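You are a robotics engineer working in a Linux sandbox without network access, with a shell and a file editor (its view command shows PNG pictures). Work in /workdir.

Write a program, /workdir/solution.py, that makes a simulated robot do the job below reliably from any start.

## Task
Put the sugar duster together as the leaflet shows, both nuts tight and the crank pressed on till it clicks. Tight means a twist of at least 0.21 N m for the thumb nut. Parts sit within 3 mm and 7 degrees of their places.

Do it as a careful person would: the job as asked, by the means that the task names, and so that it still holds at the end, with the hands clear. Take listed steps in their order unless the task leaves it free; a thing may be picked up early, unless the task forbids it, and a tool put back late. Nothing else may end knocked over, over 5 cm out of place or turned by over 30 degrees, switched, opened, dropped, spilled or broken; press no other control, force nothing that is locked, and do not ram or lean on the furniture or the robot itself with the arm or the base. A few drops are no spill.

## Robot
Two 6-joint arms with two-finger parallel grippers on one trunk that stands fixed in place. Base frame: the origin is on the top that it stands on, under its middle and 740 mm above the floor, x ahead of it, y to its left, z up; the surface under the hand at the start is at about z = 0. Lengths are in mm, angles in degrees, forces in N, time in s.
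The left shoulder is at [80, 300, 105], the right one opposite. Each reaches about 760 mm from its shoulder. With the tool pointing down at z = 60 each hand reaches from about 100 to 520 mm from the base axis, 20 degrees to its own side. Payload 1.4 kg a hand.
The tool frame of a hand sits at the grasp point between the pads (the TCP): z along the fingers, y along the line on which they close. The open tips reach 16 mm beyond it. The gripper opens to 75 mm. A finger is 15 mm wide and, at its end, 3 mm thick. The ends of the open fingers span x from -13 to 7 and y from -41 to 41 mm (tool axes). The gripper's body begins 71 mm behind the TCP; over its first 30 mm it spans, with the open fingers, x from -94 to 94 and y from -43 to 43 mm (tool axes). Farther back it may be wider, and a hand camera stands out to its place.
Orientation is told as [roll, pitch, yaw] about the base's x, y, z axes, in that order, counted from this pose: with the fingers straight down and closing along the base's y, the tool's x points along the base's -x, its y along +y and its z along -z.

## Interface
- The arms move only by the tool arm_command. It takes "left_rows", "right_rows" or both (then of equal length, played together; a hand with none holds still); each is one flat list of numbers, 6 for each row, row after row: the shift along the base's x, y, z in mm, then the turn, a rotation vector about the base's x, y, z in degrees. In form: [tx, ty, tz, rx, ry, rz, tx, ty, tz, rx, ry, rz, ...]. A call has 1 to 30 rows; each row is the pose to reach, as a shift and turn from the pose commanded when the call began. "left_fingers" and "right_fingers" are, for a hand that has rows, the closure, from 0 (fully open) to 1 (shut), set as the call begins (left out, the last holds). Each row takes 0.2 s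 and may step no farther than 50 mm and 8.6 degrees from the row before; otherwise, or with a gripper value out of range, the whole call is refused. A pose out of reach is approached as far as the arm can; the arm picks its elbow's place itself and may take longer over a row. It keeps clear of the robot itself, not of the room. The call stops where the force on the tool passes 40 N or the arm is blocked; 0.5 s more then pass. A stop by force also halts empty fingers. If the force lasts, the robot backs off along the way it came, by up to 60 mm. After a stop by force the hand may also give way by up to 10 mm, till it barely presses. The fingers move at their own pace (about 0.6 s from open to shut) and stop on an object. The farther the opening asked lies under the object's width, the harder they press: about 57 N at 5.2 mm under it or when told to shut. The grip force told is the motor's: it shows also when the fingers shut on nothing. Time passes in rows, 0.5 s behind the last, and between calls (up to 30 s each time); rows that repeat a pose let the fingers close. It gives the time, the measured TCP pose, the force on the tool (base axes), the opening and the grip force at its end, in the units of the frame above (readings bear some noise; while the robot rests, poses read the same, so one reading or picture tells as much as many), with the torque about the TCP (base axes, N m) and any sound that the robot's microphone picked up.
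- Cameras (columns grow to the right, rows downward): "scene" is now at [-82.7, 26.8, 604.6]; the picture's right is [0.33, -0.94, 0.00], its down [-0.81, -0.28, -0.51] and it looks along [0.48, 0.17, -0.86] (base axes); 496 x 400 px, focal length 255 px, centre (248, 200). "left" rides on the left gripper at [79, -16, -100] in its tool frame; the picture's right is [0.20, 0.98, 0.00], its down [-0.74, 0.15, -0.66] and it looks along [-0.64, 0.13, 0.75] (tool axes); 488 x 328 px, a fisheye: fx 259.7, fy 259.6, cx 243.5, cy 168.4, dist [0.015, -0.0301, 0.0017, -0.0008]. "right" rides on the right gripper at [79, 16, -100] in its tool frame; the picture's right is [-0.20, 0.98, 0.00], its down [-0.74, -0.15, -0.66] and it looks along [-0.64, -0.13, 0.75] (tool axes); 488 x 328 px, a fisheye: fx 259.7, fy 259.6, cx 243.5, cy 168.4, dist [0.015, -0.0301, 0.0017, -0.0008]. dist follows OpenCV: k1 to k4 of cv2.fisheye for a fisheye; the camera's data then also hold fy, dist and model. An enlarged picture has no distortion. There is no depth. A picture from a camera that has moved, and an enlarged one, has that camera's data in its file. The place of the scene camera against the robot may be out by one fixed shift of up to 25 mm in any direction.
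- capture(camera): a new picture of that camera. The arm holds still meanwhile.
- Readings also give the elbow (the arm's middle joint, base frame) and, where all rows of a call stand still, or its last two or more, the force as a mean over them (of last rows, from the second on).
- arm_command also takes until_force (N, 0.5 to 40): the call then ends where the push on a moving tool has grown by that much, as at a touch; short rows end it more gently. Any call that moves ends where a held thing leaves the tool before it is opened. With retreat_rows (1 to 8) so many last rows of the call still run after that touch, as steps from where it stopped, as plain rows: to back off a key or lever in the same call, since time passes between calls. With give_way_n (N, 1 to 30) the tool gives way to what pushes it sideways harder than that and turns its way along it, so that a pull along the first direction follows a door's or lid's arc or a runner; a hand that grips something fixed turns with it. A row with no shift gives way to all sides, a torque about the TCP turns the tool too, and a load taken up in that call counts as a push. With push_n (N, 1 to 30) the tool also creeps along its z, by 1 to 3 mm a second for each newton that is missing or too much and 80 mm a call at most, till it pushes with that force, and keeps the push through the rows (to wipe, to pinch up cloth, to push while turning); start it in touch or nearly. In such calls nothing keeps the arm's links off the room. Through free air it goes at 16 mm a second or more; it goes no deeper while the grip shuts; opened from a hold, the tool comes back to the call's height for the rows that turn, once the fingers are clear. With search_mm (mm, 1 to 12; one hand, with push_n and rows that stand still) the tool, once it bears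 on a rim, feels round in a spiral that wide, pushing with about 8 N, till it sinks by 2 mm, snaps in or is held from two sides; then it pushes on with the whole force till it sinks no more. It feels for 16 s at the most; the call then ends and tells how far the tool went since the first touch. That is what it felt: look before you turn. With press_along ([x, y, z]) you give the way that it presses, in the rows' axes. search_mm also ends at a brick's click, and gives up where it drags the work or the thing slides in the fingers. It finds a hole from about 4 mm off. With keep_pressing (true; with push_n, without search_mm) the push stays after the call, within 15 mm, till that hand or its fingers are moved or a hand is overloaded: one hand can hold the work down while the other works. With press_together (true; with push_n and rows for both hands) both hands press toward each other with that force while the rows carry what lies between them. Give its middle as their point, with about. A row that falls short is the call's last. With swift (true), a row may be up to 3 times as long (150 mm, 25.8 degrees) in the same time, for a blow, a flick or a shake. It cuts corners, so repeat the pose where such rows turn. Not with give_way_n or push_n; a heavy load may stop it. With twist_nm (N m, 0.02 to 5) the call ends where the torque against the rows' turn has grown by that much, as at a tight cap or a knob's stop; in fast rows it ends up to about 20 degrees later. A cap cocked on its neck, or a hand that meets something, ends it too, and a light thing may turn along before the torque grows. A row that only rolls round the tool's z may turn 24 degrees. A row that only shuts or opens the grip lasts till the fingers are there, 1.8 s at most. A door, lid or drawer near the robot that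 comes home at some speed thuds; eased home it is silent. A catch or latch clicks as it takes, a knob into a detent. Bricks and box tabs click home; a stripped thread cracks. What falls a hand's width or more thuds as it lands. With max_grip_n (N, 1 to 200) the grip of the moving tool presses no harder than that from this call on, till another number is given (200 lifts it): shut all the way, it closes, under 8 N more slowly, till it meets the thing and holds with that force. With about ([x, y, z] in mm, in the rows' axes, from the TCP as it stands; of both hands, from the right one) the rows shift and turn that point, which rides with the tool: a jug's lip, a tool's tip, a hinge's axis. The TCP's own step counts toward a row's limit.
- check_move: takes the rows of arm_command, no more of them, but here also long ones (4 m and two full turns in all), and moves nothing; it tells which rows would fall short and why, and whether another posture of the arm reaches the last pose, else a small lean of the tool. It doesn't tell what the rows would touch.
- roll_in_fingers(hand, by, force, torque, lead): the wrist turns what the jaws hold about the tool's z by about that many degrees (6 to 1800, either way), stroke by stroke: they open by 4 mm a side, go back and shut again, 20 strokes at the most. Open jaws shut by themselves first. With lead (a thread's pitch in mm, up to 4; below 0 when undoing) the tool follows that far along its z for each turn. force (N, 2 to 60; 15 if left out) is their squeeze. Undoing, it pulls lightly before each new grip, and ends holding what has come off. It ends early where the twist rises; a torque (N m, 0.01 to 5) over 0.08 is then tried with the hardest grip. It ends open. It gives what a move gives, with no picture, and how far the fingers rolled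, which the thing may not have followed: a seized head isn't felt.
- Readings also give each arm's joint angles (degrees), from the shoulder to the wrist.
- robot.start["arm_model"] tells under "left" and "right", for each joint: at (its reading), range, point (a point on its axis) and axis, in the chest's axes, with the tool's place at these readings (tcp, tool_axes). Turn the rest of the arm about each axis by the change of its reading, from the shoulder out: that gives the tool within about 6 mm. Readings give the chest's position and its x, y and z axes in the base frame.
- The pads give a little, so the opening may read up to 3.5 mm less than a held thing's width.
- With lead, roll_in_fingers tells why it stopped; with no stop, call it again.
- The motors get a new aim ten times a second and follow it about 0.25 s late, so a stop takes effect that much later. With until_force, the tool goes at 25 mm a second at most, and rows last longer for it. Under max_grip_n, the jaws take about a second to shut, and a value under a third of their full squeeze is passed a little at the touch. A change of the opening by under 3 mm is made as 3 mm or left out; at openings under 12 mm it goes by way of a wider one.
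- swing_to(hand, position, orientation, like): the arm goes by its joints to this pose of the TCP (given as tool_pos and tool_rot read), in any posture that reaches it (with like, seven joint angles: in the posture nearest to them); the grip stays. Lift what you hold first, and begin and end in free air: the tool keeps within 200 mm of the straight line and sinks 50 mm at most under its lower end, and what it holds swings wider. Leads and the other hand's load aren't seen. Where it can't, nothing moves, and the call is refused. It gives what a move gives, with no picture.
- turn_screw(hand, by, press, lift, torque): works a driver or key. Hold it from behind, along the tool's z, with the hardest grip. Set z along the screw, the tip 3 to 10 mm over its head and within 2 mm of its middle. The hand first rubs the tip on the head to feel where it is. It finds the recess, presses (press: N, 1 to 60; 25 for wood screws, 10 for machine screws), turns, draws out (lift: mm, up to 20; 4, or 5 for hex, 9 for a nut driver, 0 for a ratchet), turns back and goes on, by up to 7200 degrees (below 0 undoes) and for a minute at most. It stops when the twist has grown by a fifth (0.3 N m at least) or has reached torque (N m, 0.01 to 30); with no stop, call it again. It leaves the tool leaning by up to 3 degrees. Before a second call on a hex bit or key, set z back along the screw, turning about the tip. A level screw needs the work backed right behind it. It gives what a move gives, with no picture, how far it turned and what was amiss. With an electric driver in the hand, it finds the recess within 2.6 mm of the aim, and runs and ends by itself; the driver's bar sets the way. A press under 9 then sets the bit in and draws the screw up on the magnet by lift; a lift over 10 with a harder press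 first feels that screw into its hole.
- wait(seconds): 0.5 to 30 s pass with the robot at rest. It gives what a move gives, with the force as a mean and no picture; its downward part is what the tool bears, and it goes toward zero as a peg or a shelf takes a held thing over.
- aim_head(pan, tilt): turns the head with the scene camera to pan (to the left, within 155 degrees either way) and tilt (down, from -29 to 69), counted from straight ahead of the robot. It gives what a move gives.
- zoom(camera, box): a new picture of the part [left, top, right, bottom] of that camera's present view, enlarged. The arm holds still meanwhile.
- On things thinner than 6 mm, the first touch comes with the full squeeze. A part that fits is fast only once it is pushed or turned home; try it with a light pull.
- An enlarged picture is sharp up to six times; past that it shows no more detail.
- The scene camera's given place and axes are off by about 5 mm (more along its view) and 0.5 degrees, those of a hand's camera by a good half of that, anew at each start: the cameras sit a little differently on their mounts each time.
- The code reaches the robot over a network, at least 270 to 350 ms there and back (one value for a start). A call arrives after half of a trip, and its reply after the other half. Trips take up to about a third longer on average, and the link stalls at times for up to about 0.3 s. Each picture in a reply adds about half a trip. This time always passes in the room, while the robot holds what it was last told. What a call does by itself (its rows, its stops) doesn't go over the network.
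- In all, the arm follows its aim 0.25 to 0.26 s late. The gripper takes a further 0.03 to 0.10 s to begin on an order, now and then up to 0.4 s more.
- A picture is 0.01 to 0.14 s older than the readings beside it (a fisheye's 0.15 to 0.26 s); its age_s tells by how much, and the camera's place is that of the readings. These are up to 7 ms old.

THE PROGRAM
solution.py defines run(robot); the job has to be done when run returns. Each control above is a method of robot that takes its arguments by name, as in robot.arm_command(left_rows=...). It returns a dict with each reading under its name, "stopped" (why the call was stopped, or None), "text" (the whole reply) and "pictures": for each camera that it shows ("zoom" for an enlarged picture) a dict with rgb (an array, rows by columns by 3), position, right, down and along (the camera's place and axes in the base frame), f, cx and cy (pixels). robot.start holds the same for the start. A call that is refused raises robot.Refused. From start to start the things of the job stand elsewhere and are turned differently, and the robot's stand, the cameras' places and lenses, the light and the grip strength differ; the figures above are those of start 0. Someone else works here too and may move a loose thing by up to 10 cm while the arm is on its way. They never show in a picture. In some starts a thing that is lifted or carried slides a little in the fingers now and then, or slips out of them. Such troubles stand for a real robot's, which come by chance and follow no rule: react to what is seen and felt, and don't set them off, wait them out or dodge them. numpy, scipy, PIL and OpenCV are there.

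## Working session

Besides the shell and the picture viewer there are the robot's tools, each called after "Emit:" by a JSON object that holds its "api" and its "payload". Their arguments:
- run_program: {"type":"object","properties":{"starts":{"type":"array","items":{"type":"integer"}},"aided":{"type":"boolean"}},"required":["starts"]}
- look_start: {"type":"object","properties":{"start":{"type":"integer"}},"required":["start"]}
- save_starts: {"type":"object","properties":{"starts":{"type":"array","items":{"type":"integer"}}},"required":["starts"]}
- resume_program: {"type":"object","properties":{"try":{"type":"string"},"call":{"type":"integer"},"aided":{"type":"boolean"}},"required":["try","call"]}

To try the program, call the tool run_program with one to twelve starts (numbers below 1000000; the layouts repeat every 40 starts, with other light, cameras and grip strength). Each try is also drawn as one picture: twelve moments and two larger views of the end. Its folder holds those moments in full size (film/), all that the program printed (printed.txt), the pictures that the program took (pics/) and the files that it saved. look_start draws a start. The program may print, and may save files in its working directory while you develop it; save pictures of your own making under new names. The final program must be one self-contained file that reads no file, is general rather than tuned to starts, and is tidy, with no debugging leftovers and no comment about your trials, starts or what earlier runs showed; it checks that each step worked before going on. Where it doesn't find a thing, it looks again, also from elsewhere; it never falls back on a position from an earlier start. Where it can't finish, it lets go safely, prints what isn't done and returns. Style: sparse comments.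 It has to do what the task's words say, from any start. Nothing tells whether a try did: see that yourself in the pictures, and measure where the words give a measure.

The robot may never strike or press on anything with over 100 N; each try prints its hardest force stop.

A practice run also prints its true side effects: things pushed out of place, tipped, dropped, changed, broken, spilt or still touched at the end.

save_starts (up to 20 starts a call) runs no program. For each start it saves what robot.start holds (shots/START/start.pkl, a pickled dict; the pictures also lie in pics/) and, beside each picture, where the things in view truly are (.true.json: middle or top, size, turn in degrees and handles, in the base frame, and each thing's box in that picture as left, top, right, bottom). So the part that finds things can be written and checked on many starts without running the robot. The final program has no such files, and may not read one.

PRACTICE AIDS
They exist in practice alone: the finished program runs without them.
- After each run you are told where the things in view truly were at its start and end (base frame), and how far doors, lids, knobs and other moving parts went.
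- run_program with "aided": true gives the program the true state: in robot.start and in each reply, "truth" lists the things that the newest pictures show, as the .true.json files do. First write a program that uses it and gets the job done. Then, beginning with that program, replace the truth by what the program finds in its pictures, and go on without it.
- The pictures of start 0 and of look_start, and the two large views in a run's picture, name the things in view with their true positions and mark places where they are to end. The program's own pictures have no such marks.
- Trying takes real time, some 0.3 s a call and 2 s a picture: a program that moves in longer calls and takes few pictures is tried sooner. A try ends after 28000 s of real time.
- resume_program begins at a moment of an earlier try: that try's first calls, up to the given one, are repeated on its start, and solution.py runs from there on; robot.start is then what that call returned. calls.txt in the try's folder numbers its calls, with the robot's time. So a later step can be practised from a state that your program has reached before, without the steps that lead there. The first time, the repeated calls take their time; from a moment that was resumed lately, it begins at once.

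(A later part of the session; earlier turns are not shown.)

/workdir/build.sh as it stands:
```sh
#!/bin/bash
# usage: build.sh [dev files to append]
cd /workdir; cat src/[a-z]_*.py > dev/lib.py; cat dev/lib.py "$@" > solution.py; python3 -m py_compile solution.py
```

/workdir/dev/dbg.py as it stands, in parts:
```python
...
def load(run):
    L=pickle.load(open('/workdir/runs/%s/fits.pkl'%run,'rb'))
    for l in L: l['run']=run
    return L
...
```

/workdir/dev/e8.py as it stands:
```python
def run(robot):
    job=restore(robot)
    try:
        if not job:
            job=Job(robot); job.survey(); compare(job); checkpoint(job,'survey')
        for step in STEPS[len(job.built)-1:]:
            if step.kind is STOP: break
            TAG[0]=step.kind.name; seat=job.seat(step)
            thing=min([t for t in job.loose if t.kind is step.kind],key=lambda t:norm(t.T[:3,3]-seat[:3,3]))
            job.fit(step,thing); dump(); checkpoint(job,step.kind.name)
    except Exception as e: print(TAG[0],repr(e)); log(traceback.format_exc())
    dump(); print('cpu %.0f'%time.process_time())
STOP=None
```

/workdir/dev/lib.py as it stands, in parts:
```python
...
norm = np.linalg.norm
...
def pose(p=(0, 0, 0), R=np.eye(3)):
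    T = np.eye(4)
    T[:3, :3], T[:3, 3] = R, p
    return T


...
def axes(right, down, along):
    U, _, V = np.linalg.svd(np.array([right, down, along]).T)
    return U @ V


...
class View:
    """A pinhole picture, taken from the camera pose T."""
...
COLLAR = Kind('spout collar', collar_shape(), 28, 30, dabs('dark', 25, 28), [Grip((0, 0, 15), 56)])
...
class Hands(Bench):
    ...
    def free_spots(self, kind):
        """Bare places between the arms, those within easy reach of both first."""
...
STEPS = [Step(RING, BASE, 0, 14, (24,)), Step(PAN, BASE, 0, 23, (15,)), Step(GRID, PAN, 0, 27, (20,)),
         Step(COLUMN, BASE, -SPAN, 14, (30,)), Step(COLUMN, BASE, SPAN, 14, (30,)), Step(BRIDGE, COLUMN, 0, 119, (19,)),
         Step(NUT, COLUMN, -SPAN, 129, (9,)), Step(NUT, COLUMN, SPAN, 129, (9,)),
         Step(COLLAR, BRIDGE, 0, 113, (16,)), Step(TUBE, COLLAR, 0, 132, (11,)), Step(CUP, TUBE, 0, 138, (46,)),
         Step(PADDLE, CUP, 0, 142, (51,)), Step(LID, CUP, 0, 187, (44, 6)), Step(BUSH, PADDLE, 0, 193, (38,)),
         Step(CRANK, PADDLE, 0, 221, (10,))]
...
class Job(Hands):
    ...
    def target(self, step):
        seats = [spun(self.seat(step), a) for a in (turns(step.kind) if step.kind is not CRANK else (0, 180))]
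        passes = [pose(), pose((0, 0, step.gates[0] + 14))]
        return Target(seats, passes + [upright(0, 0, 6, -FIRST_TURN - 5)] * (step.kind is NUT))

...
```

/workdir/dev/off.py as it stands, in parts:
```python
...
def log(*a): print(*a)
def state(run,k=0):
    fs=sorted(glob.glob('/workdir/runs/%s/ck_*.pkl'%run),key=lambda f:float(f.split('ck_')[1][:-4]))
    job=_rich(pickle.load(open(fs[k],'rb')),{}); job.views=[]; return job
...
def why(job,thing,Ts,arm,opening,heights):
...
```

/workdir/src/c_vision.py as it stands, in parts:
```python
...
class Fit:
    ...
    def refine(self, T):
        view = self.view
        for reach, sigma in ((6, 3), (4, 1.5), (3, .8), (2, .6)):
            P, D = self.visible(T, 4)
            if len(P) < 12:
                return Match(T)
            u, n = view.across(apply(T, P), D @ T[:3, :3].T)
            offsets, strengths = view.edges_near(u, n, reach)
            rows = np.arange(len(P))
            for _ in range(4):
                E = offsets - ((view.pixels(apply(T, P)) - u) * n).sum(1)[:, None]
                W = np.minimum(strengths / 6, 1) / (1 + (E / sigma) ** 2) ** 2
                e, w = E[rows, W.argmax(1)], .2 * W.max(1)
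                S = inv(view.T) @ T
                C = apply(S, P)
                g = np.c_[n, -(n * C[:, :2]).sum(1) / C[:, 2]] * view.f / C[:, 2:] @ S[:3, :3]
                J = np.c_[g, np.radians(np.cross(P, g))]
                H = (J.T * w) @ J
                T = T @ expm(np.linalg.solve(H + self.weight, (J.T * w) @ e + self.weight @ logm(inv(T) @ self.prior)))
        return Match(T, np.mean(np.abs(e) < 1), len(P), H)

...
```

View /workdir/m1.png

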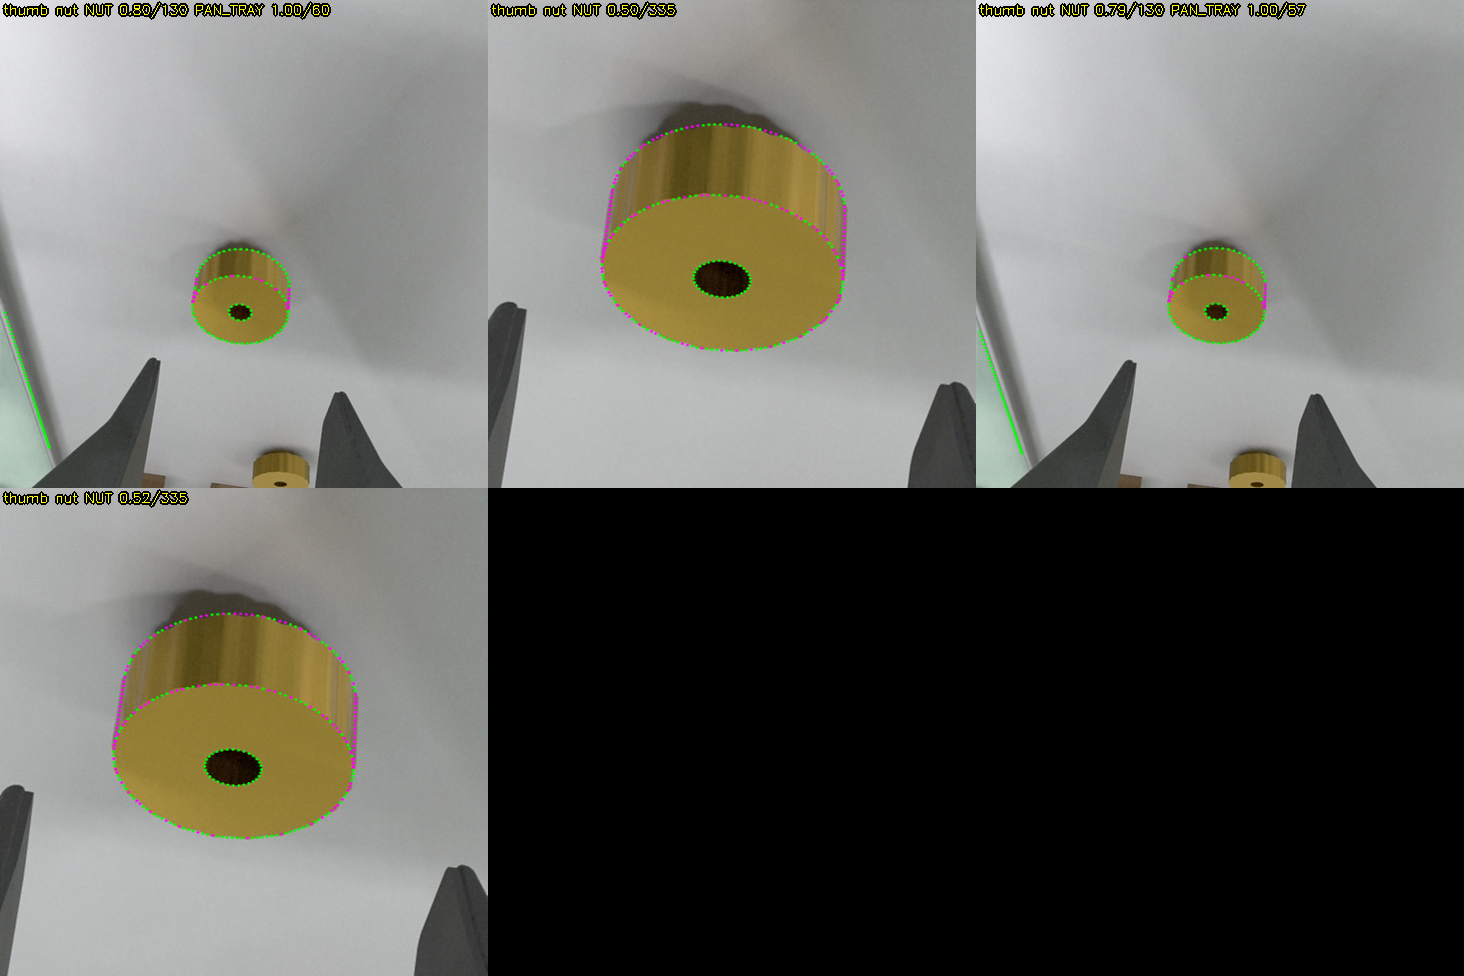

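```bash
cd /workdir && python3 - <<'E'
p='src/c_vision.py'; s=open(p).read()
s=s.replace("""        view = self.view
        for reach, sigma in ((6, 3), (4, 1.5), (3, .8), (2, .6)):
""","""        view = self.view
        slack = max(1, .25 * view.f / norm(view.T[:3, 3] - T[:3, 3]))
        for reach, sigma in ((6, 3), (4, 1.5), (3, .8 * slack), (1 + slack, .6 * slack)):
""").replace("np.mean(np.abs(e) < 1)","np.mean(np.abs(e) < slack)")
open(p,'w').write(s)
E
./build.sh dev/drv.py dev/e8.py
```

```text
(no output)
```

Emit:
{"api": "resume_program", "payload": {"try": "018_start3", "call": 223, "aided": true}}

```text
start 3: the program ran to its end; ended at 1176 s after 268 calls; force stops 0; side effects: none; picture: runs/024_start3/film.png
truly, at the start (base frame, mm): duster base middle [353.0, 97.0, 22.0], turned -89.0 degrees; bearing ring middle [170.0, 285.0, 5.0], turned 141.0 degrees; catch pan middle [300.0, 431.0, 16.0], turned -101.0 degrees; wire grid middle [453.0, 451.0, 17.0], turned -89.0 degrees; hopper bridge middle [488.0, -210.0, 17.0], turned -90.0 degrees; square column middle [501.0, 346.0, 66.0], turned -89.0 degrees; square column middle [502.0, 291.0, 66.0], turned -89.0 degrees; spout collar middle [304.0, -379.0, 15.0], turned 44.0 degrees; hopper tube middle [177.0, -322.0, 26.0], turned -166.0 degrees; sieve cup middle [103.0, -130.0, 28.0], turned 90.0 degrees; stirring paddle middle [352.0, -97.0, 49.0], turned -84.0 degrees; hopper lid middle [333.0, -198.0, 12.0], turned 81.0 degrees; shaft bush middle [425.0, -279.0, 14.0], turned -70.0 degrees; thumb nut middle [332.0, 320.0, 11.0], turned -89.0 degrees; thumb nut middle [445.0, 362.0, 11.0], turned -179.0 degrees; crank handle middle [407.0, -156.0, 19.0], turned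 -71.0 degrees
truly, at the end (base frame, mm): duster base middle [353.0, 97.0, 22.0], turned -90.0 degrees; catch pan middle [353.0, 97.0, 35.0], turned -176.0 degrees; wire grid middle [353.0, 98.0, 40.0], turned -151.0 degrees; hopper bridge middle [352.0, 97.0, 124.0], turned -90.0 degrees; square column middle [352.0, 195.0, 77.0], turned -92.0 degrees; square column middle [354.0, 0.0, 76.0], turned 179.0 degrees; spout collar middle [304.0, -379.0, 15.0], turned 44.0 degrees; hopper tube middle [177.0, -322.0, 26.0], turned -166.0 degrees; sieve cup middle [103.0, -130.0, 28.0], turned 90.0 degrees; stirring paddle middle [352.0, -97.0, 49.0], turned -84.0 degrees; hopper lid middle [333.0, -198.0, 12.0], turned 81.0 degrees; shaft bush middle [425.0, -279.0, 14.0], turned -70.0 degrees; thumb nut middle [353.0, -1.0, 136.0], turned -169.0 degrees; thumb nut middle [352.0, 195.0, 136.0], turned 125.0 degrees; crank handle middle [407.0, -156.0, 19.0], turned -71.0 degrees
spout collar Trouble('no hand can take the spout collar to its place')
cpu 20
```

```bash
cd /workdir && grep -v "nudge\|spot\|tray\|  load" runs/024_start3/log.txt | cut -c1-130
```

```text
RESTORED /workdir/runs/018_start3/ck_459.7.pkl 459.7
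thumb nut left cost 8.7 tilt 22 46 471.1
  at grip [ 0.27  0.05 -0.77 -0.06  0.28  0.85]
  opening 26.8 28
  assembly 0.74/1267 [-0.81  2.76  0.71 -0.17  0.1   0.28]
  column 0.75/59 [-0.28 -0.54 -0.16  0.11 -0.05 -0.  ]
  column 0.59/59 [ 0.64  0.03  0.13 -0.02  0.1   0.  ]
  over gate [-0.14 -0.17 -4.23  0.69 -0.94  0.19]
  started [-0.14 -2.28 -5.9  -0.37 -0.54 -0.69] [-6.4  3.8 -1.3] [-0.02 -0.07  0.09]
  assembly 0.68/528 [ 0.13 -0.34  0.27  0.05  0.04 -0.27]
  thumb nut 0.91/353 [-2.08  3.02  2.04 -0.23  0.04 -0.  ]
  PLACED [ -95.2     1.34  137.04   -0.1     0.27 -120.  ]
tighten left 39.0 54 -90
  a -90 turned 144 [-1.12 -2.98  2.61 -0.9  -0.15 -0.44] [ 0.03 -0.09  0.13] 26.8 528.4
  a -90 turned 288 [-4.31 -1.78  0.57 -0.62  0.24 -0.63] [-0.02 -0.11  0.11] 27.0 546.4
  a -90 turned 432 [-3.86 -1.6  -0.19 -0.61  0.4  -0.71] [-0.02 -0.12  0.08] 27.0 563.6
  a -90 turned 576 [-4.14 -1.95  0.35 -0.53  0.2  -0.59] [ 0.   -0.09  0.07] 27.0 581.1
  a -90 turned 720 [-3.96 -1.27  0.03 -0.32  0.2  -0.55] [-0.03 -0.11  0.09] 27.0 597.8
  a -90 turned 864 [-3.15 -2.7   1.1  -0.61  0.29 -0.66] [ 0.02 -0.12  0.08] 27.0 615.3
  a -90 turned 1008 [-3.06 -1.53  1.15 -0.58 -0.04 -0.52] [ 0.03 -0.14  0.11] 27.0 632.2
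  a -90 turned 1152 [-2.95 -1.92  0.47 -0.52  0.19 -0.6 ] [ 0.02 -0.14  0.08] 27.0 648.1
  a -90 turned 1296 [-1.93 -2.11 -0.17 -0.4   0.07 -0.59] [ 0.01 -0.09  0.08] 26.8 664.7
  a -90 turned 1440 [-2.09 -1.63  0.12 -0.52  0.06 -0.6 ] [ 0.   -0.06  0.06] 27.0 680.6
  a -90 turned 1584 [-2.03 -2.21  0.58 -0.48  0.23 -0.73] [ 0.02 -0.09  0.1 ] 26.8 698.8
  a -90 turned 1728 [-2.84 -1.05  0.44 -0.54 -0.09 -0.17] [ 0.01 -0.05  0.08] 26.8 715.5
  a -90 turned 1872 [-2.46 -1.61  0.38 -0.8   0.13 -0.78] [ 0.03 -0.11  0.12] 26.8 732.4
  a -90 turned 2016 [-3.19 -1.91  1.2  -0.61  0.42 -0.72] [-0.02 -0.11  0.1 ] 26.8 748.7
    stopped in row 17 (left hand): the torque grew by the amount asked; the commanded pose is now the measured one
  a -56 turned 2126 [-0.77 -1.87 -0.13  0.29  0.58 -1.8 ] [0.23 0.05 0.01] 26.8 765.4
    stopped in row 3 (left hand): the torque grew by the amount asked; the commanded pose is now the measured one
  a -61 turned 2131 [-1.56 -1.14  0.72  0.35  0.19 -2.8 ] [-0.07 -0.02  0.  ] 26.8 768.1
    stopped in row 3 (left hand): the torque grew by the amount asked; the commanded pose is now the measured one
  a -65 turned 2135 [-1.91 -1.07  0.89  0.04 -0.14 -2.18] [0.04 0.06 0.02] 26.8 770.9
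    stopped in row 3 (left hand): the torque grew by the amount asked; the commanded pose is now the measured one
  a -69 turned 2139 [-1.74 -1.69  0.99 -0.22 -0.17 -2.47] [ 0.06 -0.05 -0.01] 26.5 773.6
    stopped in row 3 (left hand): the torque grew by the amount asked; the commanded pose is now the measured one
  a -73 turned 2143 [-1.3  -1.21  0.89 -0.45 -0.57 -2.16] [ 0.1   0.07 -0.02] 26.5 776.3
    stopped in row 3 (left hand): the torque grew by the amount asked; the commanded pose is now the measured one
  a -77 turned 2147 [-1.91 -1.75  0.98 -0.57 -0.36 -2.28] [ 0.05 -0.01  0.06] 26.0 779.0
    stopped in row 3 (left hand): the torque grew by the amount asked; the commanded pose is now the measured one
  a -82 turned 2152 [-0.16 -1.51  0.88 -0.39 -0.6  -2.66] [ 0.03  0.   -0.04] 25.8 781.6
    stopped in row 3 (left hand): the torque grew by the amount asked; the commanded pose is now the measured one
  a -85 turned 2155 [-0.84 -1.88  1.05 -0.75 -0.78 -2.52] [ 0.14 -0.04  0.06] 25.8 784.5
    stopped in row 2 (left hand): the torque grew by the amount asked; the commanded pose is now the measured one
  a -87 turned 2157 [ 0.89 -1.    0.03 -0.11 -0.1  -1.73] [0.3  0.1  0.21] 25.8 787.2
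    stopped in row 3 (left hand): the torque grew by the amount asked; the commanded pose is now the measured one
  a 49 turned 2162 [ 0.85 -1.42  1.22  0.82  0.36 -3.24] [-0.05 -0.08  0.05] 26.0 800.7
    stopped in row 3 (left hand): the torque grew by the amount asked; the commanded pose is now the measured one
  a 46 turned 2165 [ 0.44 -0.42  2.4   0.67  0.02 -2.76] [-0.2  -0.08  0.06] 26.0 803.3
    stopped in row 3 (left hand): the torque grew by the amount asked; the commanded pose is now the measured one
  a 44 turned 2167 [ 0.39  0.46  2.16  0.48 -0.34 -2.19] [-0.16  0.14  0.  ] 26.0 806.0
    stopped in row 3 (left hand): the torque grew by the amount asked; the commanded pose is now the measured one
  a 42 turned 2169 [ 0.27 -0.02  2.31  0.55 -0.26 -1.96] [-0.13 -0.04  0.1 ] 26.0 808.6
    stopped in row 3 (left hand): the torque grew by the amount asked; the commanded pose is now the measured one
  a 39 turned 2172 [ 0.37  0.09  2.04  0.56 -0.45 -2.12] [-0.14  0.08  0.06] 26.0 811.2
    stopped in row 3 (left hand): the torque grew by the amount asked; the commanded pose is now the measured one
  a 37 turned 2174 [ 1.18 -0.49  1.56  1.01 -0.47 -2.26] [-0.21  0.07  0.04] 26.2 813.8
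    stopped in row 3 (left hand): the torque grew by the amount asked; the commanded pose is now the measured one
  a 34 turned 2177 [ 0.89  0.16  2.24  0.85 -0.54 -2.16] [-0.25  0.08  0.01] 26.2 816.5
    stopped in row 3 (left hand): the torque grew by the amount asked; the commanded pose is now the measured one
  a 33 turned 2178 [ 0.74  0.01  2.44  0.65 -0.62 -2.11] [-0.29 -0.08  0.27] 26.2 819.3
  a 29 turned 2182 [ 1.   -1.52  1.31  1.24 -0.43 -4.64] [-0.06  0.    1.02] 26.2 820.5
  assembly 0.68/1876 [-0.27  0.12  0.22 -0.14  0.34 -0.01]
  thumb nut 0.89/379 [-1.41  0.85 -0.25 -0.    0.33  0.  ]
  TIGHT [ -98.61    3.41  130.13    0.11    0.02 -120.  ]
CHECKPOINT thumb nut 827.8
thumb nut left cost 7.6 tilt 15 46 834.4
  at grip [-0.08  0.7  -1.07 -0.53  0.38  1.08]
  opening 26.0 28
  assembly 0.76/1592 [ 0.56 -0.06 -0.4  -0.18 -0.1  -0.55]
  column 0.73/63 [-0.15  0.07 -0.03 -0.07 -0.03 -0.02]
  column 0.58/67 [-0.18 -0.37 -0.05  0.   -0.03 -0.03]
  over gate [-0.14  0.01 -4.03  0.1  -0.38 -0.9 ]
  started [ 0.73 -2.73 -6.77  0.38  0.28 -1.3 ] [-4.2  1.5  1. ] [0.08 0.05 0.13]
  assembly 0.76/1330 [ 1.33 -0.53 -0.39 -0.07  0.13  0.21]
  thumb nut 0.83/349 [-1.21  1.83  1.97  0.08 -0.22 -0.  ]
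  PLACED [  99.46    0.75  136.97   -0.15   -0.22 -105.  ]
tighten left 7.999999999999981 78 -90
  a -90 turned 168 [ 1.17 -1.16 -0.64 -0.86  1.07  1.64] [ 0.12 -0.07  0.11] 26.8 897.8
  a -90 turned 336 [-0.69 -2.47  0.04 -0.84  1.29  1.71] [ 0.07 -0.18  0.09] 26.5 914.2
  a -90 turned 504 [ 0.11 -2.45  0.3  -0.84  1.05  1.71] [ 0.06 -0.12  0.09] 26.2 930.6
  a -90 turned 672 [-0.49 -1.97  0.19 -1.01  1.32  1.69] [ 0.12 -0.14  0.09] 27.0 947.6
  a -90 turned 840 [-0.2  -3.09  0.62 -1.1   1.2   1.55] [ 0.11 -0.17  0.11] 26.0 964.2
  a -90 turned 1008 [-0.53 -1.59  0.48 -0.99  1.17  1.16] [ 0.05 -0.16  0.08] 27.0 985.2
  a -90 turned 1176 [-0.75 -2.32 -0.09 -1.27  1.24  1.41] [ 0.06 -0.16  0.13] 26.5 1001.7
  a -90 turned 1344 [-0.16 -2.47  0.06 -0.99  1.2   1.16] [ 0.05 -0.13  0.11] 26.5 1017.9
  a -90 turned 1512 [-0.31 -3.04  0.02 -0.93  1.53  1.47] [ 0.06 -0.17  0.08] 26.8 1034.4
  a -90 turned 1680 [-0.   -2.14  0.45 -1.09  1.2   1.29] [ 0.07 -0.16  0.07] 26.0 1051.2
  a -90 turned 1848 [-0.56 -3.16  1.73 -1.11  1.09  0.81] [ 0.03 -0.18  0.09] 27.0 1070.8
  a -90 turned 2016 [-0.5  -4.05  0.5  -1.4   1.23  0.96] [ 0.08 -0.18  0.08] 26.2 1087.4
    stopped in row 21 (left hand): the torque grew by the amount asked; the commanded pose is now the measured one
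  a -50 turned 2144 [ 1.93 -4.15  0.91 -1.6  -0.1  -2.23] [-0.09 -0.15 -0.02] 26.5 1105.2
    stopped in row 3 (left hand): the torque grew by the amount asked; the commanded pose is now the measured one
  a -62 turned 2156 [ 0.91 -4.52 -0.25 -1.1   0.   -2.19] [ 0.08 -0.19 -0.06] 26.5 1108.3
    stopped in row 3 (left hand): the torque grew by the amount asked; the commanded pose is now the measured one
  a -64 turned 2158 [ 1.26 -4.67 -0.22 -1.11  0.13 -2.17] [ 0.12 -0.13 -0.04] 26.5 1111.0
    stopped in row 3 (left hand): the torque grew by the amount asked; the commanded pose is now the measured one
  a -67 turned 2161 [ 1.31 -4.93  0.71 -1.25  0.06 -2.61] [-0.04 -0.06 -0.17] 26.5 1113.6
    stopped in row 3 (left hand): the torque grew by the amount asked; the commanded pose is now the measured one
  a -69 turned 2163 [ 1.11 -4.81 -0.13 -1.16  0.07 -2.09] [ 0.11 -0.09 -0.08] 26.5 1116.3
    stopped in row 3 (left hand): the torque grew by the amount asked; the commanded pose is now the measured one
  a -71 turned 2165 [ 0.68 -5.   -0.5  -1.13  0.09 -2.21] [ 0.14 -0.13 -0.13] 26.2 1119.0
    stopped in row 3 (left hand): the torque grew by the amount asked; the commanded pose is now the measured one
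  a -73 turned 2167 [ 0.83 -4.84 -0.18 -1.07 -0.01 -1.98] [-0.02 -0.1  -0.09] 26.2 1121.7
    stopped in row 3 (left hand): the torque grew by the amount asked; the commanded pose is now the measured one
  a -75 turned 2169 [ 0.37 -4.82  0.57 -1.18 -0.12 -2.18] [-0.1  -0.17 -0.15] 26.2 1124.4
    stopped in row 3 (left hand): the torque grew by the amount asked; the commanded pose is now the measured one
  a -77 turned 2171 [ 0.09 -4.79  0.03 -1.07 -0.01 -2.21] [ 0.08 -0.01 -0.18] 26.2 1127.2
    stopped in row 3 (left hand): the torque grew by the amount asked; the commanded pose is now the measured one
  a -80 turned 2174 [ 0.18 -4.8   0.5  -1.14 -0.17 -2.31] [-0.1  -0.16 -0.27] 26.2 1129.8
    stopped in row 3 (left hand): the torque grew by the amount asked; the commanded pose is now the measured one
  a -81 turned 2175 [ 0.57 -5.11 -0.2  -1.08 -0.04 -2.03] [ 0.08 -0.09  0.01] 26.2 1132.6
    stopped in row 3 (left hand): the torque grew by the amount asked; the commanded pose is now the measured one
  a -82 turned 2176 [ 0.35 -5.01 -0.11 -1.09 -0.02 -1.89] [ 0.04 -0.09  0.07] 26.2 1135.2
    stopped in row 3 (left hand): the torque grew by the amount asked; the commanded pose is now the measured one
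  a -82 turned 2176 [ 0.96 -4.96  0.55 -0.92  0.18 -1.9 ] [-0.04 -0.08  0.08] 26.2 1137.9
    stopped in row 3 (left hand): the torque grew by the amount asked; the commanded pose is now the measured one
  a -83 turned 2177 [ 0.54 -5.04  0.76 -1.    0.08 -2.01] [-0.13 -0.06  0.08] 26.2 1140.5
    stopped in row 3 (left hand): the torque grew by the amount asked; the commanded pose is now the measured one
  a -83 turned 2177 [ 0.34 -4.97  0.67 -1.08 -0.06 -1.89] [-0.02 -0.14  0.12] 26.2 1143.2
    stopped in row 2 (left hand): the torque grew by the amount asked; the commanded pose is now the measured one
  a -84 turned 2178 [ 0.14 -5.09 -0.25 -1.06  0.06 -1.99] [ 0.04 -0.11  0.06] 26.2 1145.9
    stopped in row 2 (left hand): the torque grew by the amount asked; the commanded pose is now the measured one
  a -84 turned 2178 [ 0.38 -4.98 -0.21 -1.1   0.05 -1.87] [-0.01 -0.1   0.14] 26.2 1148.6
    stopped in row 2 (left hand): the torque grew by the amount asked; the commanded pose is now the measured one
  a -85 turned 2179 [ 0.35 -5.14 -0.35 -1.08  0.1  -1.93] [ 0.1  -0.16  0.12] 26.2 1151.2
    stopped in row 2 (left hand): the torque grew by the amount asked; the commanded pose is now the measured one
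  a -85 turned 2179 [ 0.24 -5.21 -0.59 -1.08  0.16 -2.02] [ 0.1  -0.14  0.14] 26.2 1153.9
    stopped in row 2 (left hand): the torque grew by the amount asked; the commanded pose is now the measured one
  a -85 turned 2179 [ 0.25 -4.95 -0.73 -1.03  0.21 -1.88] [ 0.12 -0.11  0.18] 26.2 1156.5
  a -89 turned 2183 [ 0.37 -4.9  -0.91 -0.98  0.21 -5.49] [ 0.17 -0.12  0.73] 26.2 1157.8
  assembly 0.73/1482 [-2.02  1.51  0.03 -0.    0.02 -0.27]
  thumb nut 0.86/352 [-0.83  5.19 -0.35  0.06 -0.18 -0.  ]
  TIGHT [ 100.18    0.61  132.35    0.05   -0.21 -105.  ]
CHECKPOINT thumb nut 1165.1
Traceback (most recent call last):
  File "solution.py", line 1632, in run
    job.fit(step,thing); dump(); checkpoint(job,step.kind.name)
    ~~~~~~~^^^^^^^^^^^^
  File "solution.py", line 1528, in fit
    plan = self.fetch(thing, self.target(step))
  File "solution.py", line 1315, in fetch
    self.relay(thing, target)
    ~~~~~~~~~~^^^^^^^^^^^^^^^
  File "solution.py", line 1296, in relay
    raise Trouble(f'no hand can take the {kind.name} to its place')
<run_path>.Trouble: no hand can take the spout collar to its place
```

```bash
cd /workdir && python3 - <<'E'
import pickle,numpy as np
np.set_printoptions(precision=2,suppress=True,linewidth=190)
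S=pickle.load(open('runs/024_start3/sends.pkl','rb'))
last=None
for s in S:
    if last is None or np.abs(s['sag']-last).max()>.25:
        print('%.0f'%s['t'],s['hand'][0],len(s['aims']),'sag',s['sag'],'aim-q',s['aims'][-1]-s['q'],'moved',(s['q']-s['q0']).round(1))
        last=s['sag']
E
grep -c . runs/024_start3/calls.txt; grep 1165.1 runs/024_start3/calls.txt
```

```text
466 r 23 sag [-0.2  -0.42 -0.47 -0.01  0.09 -0.  ] aim-q [-0.02 -0.4  -0.14  0.93  0.61 -0.42] moved [-57.8 -77.1 -11.5  30.3 -11.7  -6.7]
471 l 20 sag [ 0.01 -0.7   0.51 -0.37  0.23  0.12] aim-q [-0.12  0.46  1.09 -1.47  0.72 -0.37] moved [ -4.7  43.9  66.7 -32.4   0.5  -0.8]
474 l 5 sag [ 0.15 -0.7   0.46 -0.68  0.23  0.12] aim-q [ 0.35  0.31  1.46 -1.38  0.63  0.72] moved [ 0.5  1.1  2.2 -3.9  0.2  0.1]
478 l 3 sag [ 0.06 -0.7   0.75 -0.6   0.23  0.12] aim-q [ 0.2  -0.7   0.75 -0.04  0.71  0.13] moved [-0.1  0.   0.   0.4  0.4 -0. ]
481 l 3 sag [ 0.06 -0.7   1.01 -0.84  0.1   0.12] aim-q [ 0.04 -0.58  1.73 -1.67  0.11 -0.16] moved [ 0.  -0.1  1.4 -1.7 -0.  -0.6]
492 l 28 sag [ 0.06 -0.28  0.63 -0.7   0.1   0.25] aim-q [ 0.4   0.06  1.75 -1.8   0.82  0.81] moved [ 51.7  36.4 -66.8  32.4   8.   21.1]
496 l 3 sag [ 0.07 -0.7   0.96 -1.02  0.11  0.29] aim-q [ 0.76 -1.72  1.69 -1.5   0.97  0.95] moved [ 0.1 -2.   3.  -2.3  0.2  0.6]
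500 l 3 sag [ 0.07 -0.61  0.78 -0.67  0.35  0.29] aim-q [ 0.19 -0.55  1.87 -1.75  0.14  0.39] moved [-0.1 -0.1  1.4 -1.   0.2 -0.1]
515 l 23 sag [ 0.07 -0.58  0.95 -0.93  0.35  0.29] aim-q [0.54 0.85 0.64 0.22 0.95 0.95] moved [ 13.2   1.5   0.7   6.5  54.3 122.7]
518 l 9 sag [ 0.17 -0.38  0.53 -0.58  0.28  0.4 ] aim-q [ 0.62 -1.61  1.3  -0.75  1.03  1.04] moved [ 0.8 -1.   8.1 -7.1  0.2  1. ]
520 l 2 sag [ 0.17 -0.44  0.61 -0.25  0.28  0.5 ] aim-q [ 0.6  -1.16  0.51 -0.18  0.95  1.05] moved [ 0.  -0.5  0.8 -0.6  0.1 -0. ]
834 l 26 sag [ 0.17 -0.44  0.63 -0.67  0.28  0.5 ] aim-q [-0.65  0.65  0.82 -0.55 -1.66 -0.92] moved [-64.4   4.3  17.4 -15.8 -32.8 -62.4]
838 l 5 sag [-0.17 -0.48  0.31 -0.25 -0.14  0.08] aim-q [-0.93  0.37  1.5  -0.89 -1.61 -1.12] moved [-0.1  0.6  1.9 -2.5 -0.5 -0.3]
840 l 3 sag [-0.17 -0.48  0.69 -0.24 -0.56  0.08] aim-q [-0.47 -0.42  1.17 -0.73 -0.75 -1.39] moved [ 0.3 -0.1  1.  -0.5  0.2 -0.2]
846 l 3 sag [-0.39 -0.48  0.65 -0.36 -0.66 -0.4 ] aim-q [-0.48 -0.46  0.62 -0.3  -0.66 -0.9 ] moved [ 0.1 -0.   0.  -0.1 -0.  -1.1]
855 l 16 sag [-0.39 -0.66  0.38 -0.38 -0.66 -0.4 ] aim-q [-0.34  0.36  0.33 -0.63 -0.35 -0.11] moved [ 30.  -17.3  -5.7  23.    3.9  15.4]
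858 l 2 sag [-0.59 -0.75 -0.04 -0.1  -0.93 -0.54] aim-q [-0.36  0.23  0.94 -1.11 -1.64 -1.27] moved [-0.   0.1 -0.  -0.2 -0.2 -0.4]
863 l 3 sag [-0.59 -0.75  0.35 -0.16 -0.93 -0.39] aim-q [-0.48 -0.74  1.09 -0.19 -0.89  0.52] moved [-0.1 -0.   0.2  0.  -0.   0.4]
884 l 20 sag [-0.59 -0.33 -0.02  0.24 -0.99 -0.15] aim-q [-0.21  0.34 -0.27  0.64  1.16  4.16] moved [ -3.7   4.6  -5.5   9.2  19.4 130.2]
888 l 9 sag [-0.17 -0.67  0.26  0.06 -0.57  0.27] aim-q [ 0.53 -1.4   0.58 -0.16  1.19  3.94] moved [ 1.  -1.7  8.3 -7.1  0.4  1.3]
889 l 2 sag [ 0.09 -0.38  0.03  0.36 -0.15  0.69] aim-q [ 0.48 -1.38  0.58 -0.07  1.13  3.74] moved [ 0.  -0.   0.  -0.1  0.1  0.2]
977 l 2 sag [ 0.09 -0.38  0.03  0.36 -0.15  1.11] aim-q [-0.27 -1.39  0.43 -0.12  0.83  3.4 ] moved [ 0.  -0.1  0.1 -0.3 -0.   0.1]
1064 l 2 sag [ 0.09 -0.38  0.03  0.36 -0.15  1.53] aim-q [-0.29  0.47 -0.89  0.95  0.92  3.19] moved [ 0.1  0.2 -0.1 -0.4  0.   0.5]
1171 l 20 sag [ 0.09 -0.3  -0.1  -0.06 -0.15  1.53] aim-q [ 0.55 -0.3   0.21 -1.11  1.04  0.84] moved [-25.5 -64.2 -18.1 -16.5   5.8  70.1]
491
486 1165.1 s wait
```

```bash
cd /workdir && python3 - <<'E'
import pickle,numpy as np
np.set_printoptions(precision=2,suppress=True,linewidth=190)
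S=pickle.load(open('runs/024_start3/sends.pkl','rb'))
for s in S:
    if 860<s['t']<910: print('%.0f'%s['t'],len(s['aims']),'q',s['q'].round(1),'aim-q',s['aims'][-1]-s['q'],s['M'])
d=pickle.load(open('shots/3/start.pkl','rb')); print([j['range'] for j in d['arm_model']['left']['joints']] if 'joints' in d['arm_model']['left'] else d['arm_model']['left'])
E
```

```text
860 3 q [21.2  2.4 91.8 68.2 93.7  8.5] aim-q [-0.5  -0.67  0.85 -0.62 -1.02 -1.06] [0.06 0.05 0.05]
862 3 q [21.2  2.4 92.5 67.7 93.7  9. ] aim-q [-0.53 -0.74  1.32 -0.9  -0.96  0.22] [ 0.04  0.04 -0.05]
863 3 q [21.   2.4 92.7 67.7 93.7  9.4] aim-q [-0.48 -0.74  1.09 -0.19 -0.89  0.52] [ 0.02 -0.04 -0.05]
865 3 q [21.1  2.4 92.7 67.7 93.5  9.4] aim-q [-0.64 -0.76  0.39 -0.16 -1.73 -0.15] [ 0.06 -0.07  0.03]
866 3 q [21.1  2.4 94.  66.7 93.7  9.5] aim-q [-0.55 -0.77  1.61 -1.31 -1.21 -0.23] [ 0.05  0.07 -0.03]
869 10 q [ 19.9   2.9  93.3  71.8  79.5 -50.2] aim-q [-0.32  1.79 -0.37  1.25 -1.55 -1.41] [0.08 0.05 0.13]
871 2 q [ 19.9   3.1  93.2  71.8  79.4 -50.4] aim-q [-0.58 -0.95  0.51 -0.14 -0.89  0.05] [ 0.03  0.04 -0.06]
873 7 q [ 19.6   3.8  86.   78.1  78.9 -50.6] aim-q [-0.59  1.05 -1.22  1.06 -1.22 -0.47] [ 0.05 -0.06  0.05]
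884 20 q [15.9  8.4 80.5 87.4 98.3 79.6] aim-q [-0.21  0.34 -0.27  0.64  1.16  4.16] [-0.12 -0.06 -0.04]
888 9 q [16.9  6.7 88.8 80.3 98.7 80.9] aim-q [ 0.53 -1.4   0.58 -0.16  1.19  3.94] [-0.04  0.08 -0.11]
889 2 q [16.9  6.7 88.8 80.2 98.8 81.1] aim-q [ 0.48 -1.38  0.58 -0.07  1.13  3.74] [-0.05  0.04 -0.07]
898 26 q [ 25.2   6.1  89.6  80.1  84.9 -77.5] aim-q [-0.26 -0.46 -0.46  1.59 -2.06  1.19] [ 0.12 -0.07  0.11]
900 2 q [ 25.1   6.1  89.6  80.   85.1 -77.8] aim-q [-0.2  -0.48 -0.51  1.66 -2.22  1.48] [ 0.01 -0.01 -0.06]
906 26 q [17.5  7.2 88.5 80.9 99.5 81.3] aim-q [-0.46 -1.57  0.8   0.72  0.81  3.97] [-0.06 -0.04 -0.04]
908 2 q [17.4  6.8 88.9 80.6 99.5 81.6] aim-q [-0.42 -1.2   0.38  1.02  0.83  3.68] [ 0.05  0.1  -0.07]
{'at': [0.53, 25.29, 0.0, 75.38, 80.02, 89.43, 0.85], 'range': [[-148.0, 173.0], [-88.0, 118.0], [0.0, 0.0], [2.0, 175.0], [-88.0, 88.0], [2.0, 178.0], [-118.0, 118.0]], 'point': [[60.0, 300.0, -40.9], [80.0, 299.8, 0.0], [80.0, 299.8, 0.0], [192.8, 298.8, 238.7], [444.6, 296.4, 252.4], [483.2, 296.1, 177.9], [443.3, 296.1, 143.1]], 'axis': [[0.0, 0.0, -1.0], [0.0092, 1.0, 0.0], [0.0, 0.0, 0.0], [0.0092, 1.0, 0.0], [0.0092, 1.0, 0.0], [0.9999, -0.0092, -0.0119], [0.012, 0.0099, 0.9999]], 'slides': [False, False, False, False, False, False, False], 'tcp': [397.8, 294.6, 12.6], 'tool_axes': [[-0.9999, -0.0057, 0.012], [-0.0059, 0.9999, -0.0098], [-0.012, -0.0099, -0.9999]]}
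```

```bash
cd /workdir && ls runs/024_start3/pics | tail -4 && cat >> dev/off.py <<'E'
import json
from PIL import Image
def pic(path):
    d=json.load(open(path.replace('.png','.json'))); d['rgb']=np.array(Image.open(path).convert('RGB')); return d
def head(job,path):
    p=pic(path); return View(p,pose(job.head_shift+p['position'],axes(p['right'],p['down'],p['along'])))
E
cat > /tmp/a.py <<'E'
exec(open('/workdir/dev/off.py').read())
job=state('024_start3',-1)
fs=sorted(glob.glob('/workdir/runs/024_start3/pics/*.png'))[-2:]; print(open(fs[0].replace('.png','.json')).read()[:300])
V=[head(job,f) for f in fs]; it=iter(V); job.head_view=lambda *a: next(it); job.park=lambda a:0
step=STEPS[8]; thing=[t for t in job.loose if t.kind is COLLAR][0]
t=time.time(); S=job.free_spots(COLLAR); print(len(S),time.time()-t,[T[:3,3] for T in S[:12]])
for arm in job.arms: why(job,thing,job.target(step).seats,arm,65,(0,30))
Image.fromarray(np.hstack([v.rgb for v in V])).save('/workdir/m1.png')
E
python3 /tmp/a.py
```

```text
548_zoom.json
548_zoom.png
550_zoom.json
550_zoom.png
{"position": [-60.9, 0.1, 624.4], "right": [0.0009, -1.0, 0.0], "down": [-0.7312, -0.0007, -0.6822], "along": [0.6822, 0.0006, -0.7312], "f": 539.7, "cx": 248.0, "cy": 200.0, "age_s": 0.02}
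28 1.9955077171325684 [array([ 270., -260.,    4.]), array([ 270., -260.,    4.]), array([ 270., -280.,    4.]), array([ 270., -280.,    4.]), array([ 390., -220.,    4.]), array([ 390., -220.,    4.]), array([ 290., -280.,    4.]), array([ 290., -280.,    4.]), array([ 450., -200.,    4.]), array([ 450., -200.,    4.]), array([ 310., -280.,    4.]), array([ 310., -280.,    4.])]
spout collar left -24:-0.9 bridge; -16:-0.9 bridge; -8:-0.9 bridge; 8:-0.8 bridge; 15:-0.8 bridge; 22:-0.8 bridge; 27:-0.8 bridge; 31:-0.8 bridge; 35:-0.8 bridge; 39:-0.8 bridge; 43:-0.8 bridge; 48:-0.8 bridge
spout collar right 27:-0.8 bridge; 31:-0.8 bridge; 35:-0.8 bridge; 39:-0.8 bridge; 43:-0.8 bridge; 48:-0.8 bridge
```

```bash
cd /workdir && cat > /tmp/a.py <<'E'
exec(open('/workdir/dev/off.py').read())
ims=[]
job=state('024_start3',-1)
V=[head(job,f) for f in sorted(glob.glob('/workdir/runs/024_start3/pics/*.png'))[-2:]]
for r in ('016_start15','014_start5','014_start12','014_start18'):
    try: 
        fs=sorted(glob.glob('/workdir/runs/%s/pics/*zoom.png'%r)); V+=[head(job,fs[4 if len(V)%2 else 0])]
    except Exception as e: print(r,e)
for view in V:
    r,g,b=np.log(view.image+8).transpose(2,0,1)
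    green=(r-g<-.12)&(b-g<0)
    im=view.rgb.copy(); im[~green]=im[~green]//3+[100,0,100]; ims.append(im); print(np.median((r-g)[green]),np.median((b-g)[green]),np.percentile((r-g)[green],[5,95]),np.percentile((b-g)[green],[5,95]))
Image.fromarray(np.vstack([np.hstack(ims[:3]),np.hstack(ims[3:6])])).save('/workdir/m1.png')
E
python3 /tmp/a.py
```

```text
014_start5 list index out of range
014_start12 list index out of range
014_start18 list index out of range
-0.15636635 -0.10250616 [-0.18 -0.14] [-0.12 -0.09]
-0.15769625 -0.101624966 [-0.18 -0.14] [-0.12 -0.09]
numpy/_core/fromnumeric.py:3860: RuntimeWarning: Mean of empty slice.
  return _methods._mean(a, axis=axis, dtype=dtype,
numpy/_core/_methods.py:144: RuntimeWarning: invalid value encountered in divide
  ret = ret.dtype.type(ret / rcount)
Traceback (most recent call last):
  File "/tmp/a.py", line 12, in <module>
    im=view.rgb.copy(); im[~green]=im[~green]//3+[100,0,100]; ims.append(im); print(np.median((r-g)[green]),np.median((b-g)[green]),np.percentile((r-g)[green],[5,95]),np.percentile((b-g)[green],[5,95]))
                                                                                                                                    ~~~~~~~~~~~~~^^^^^^^^^^^^^^^^^^^^^
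IndexError: index -1 is out of bounds for axis 0 with size 0
```

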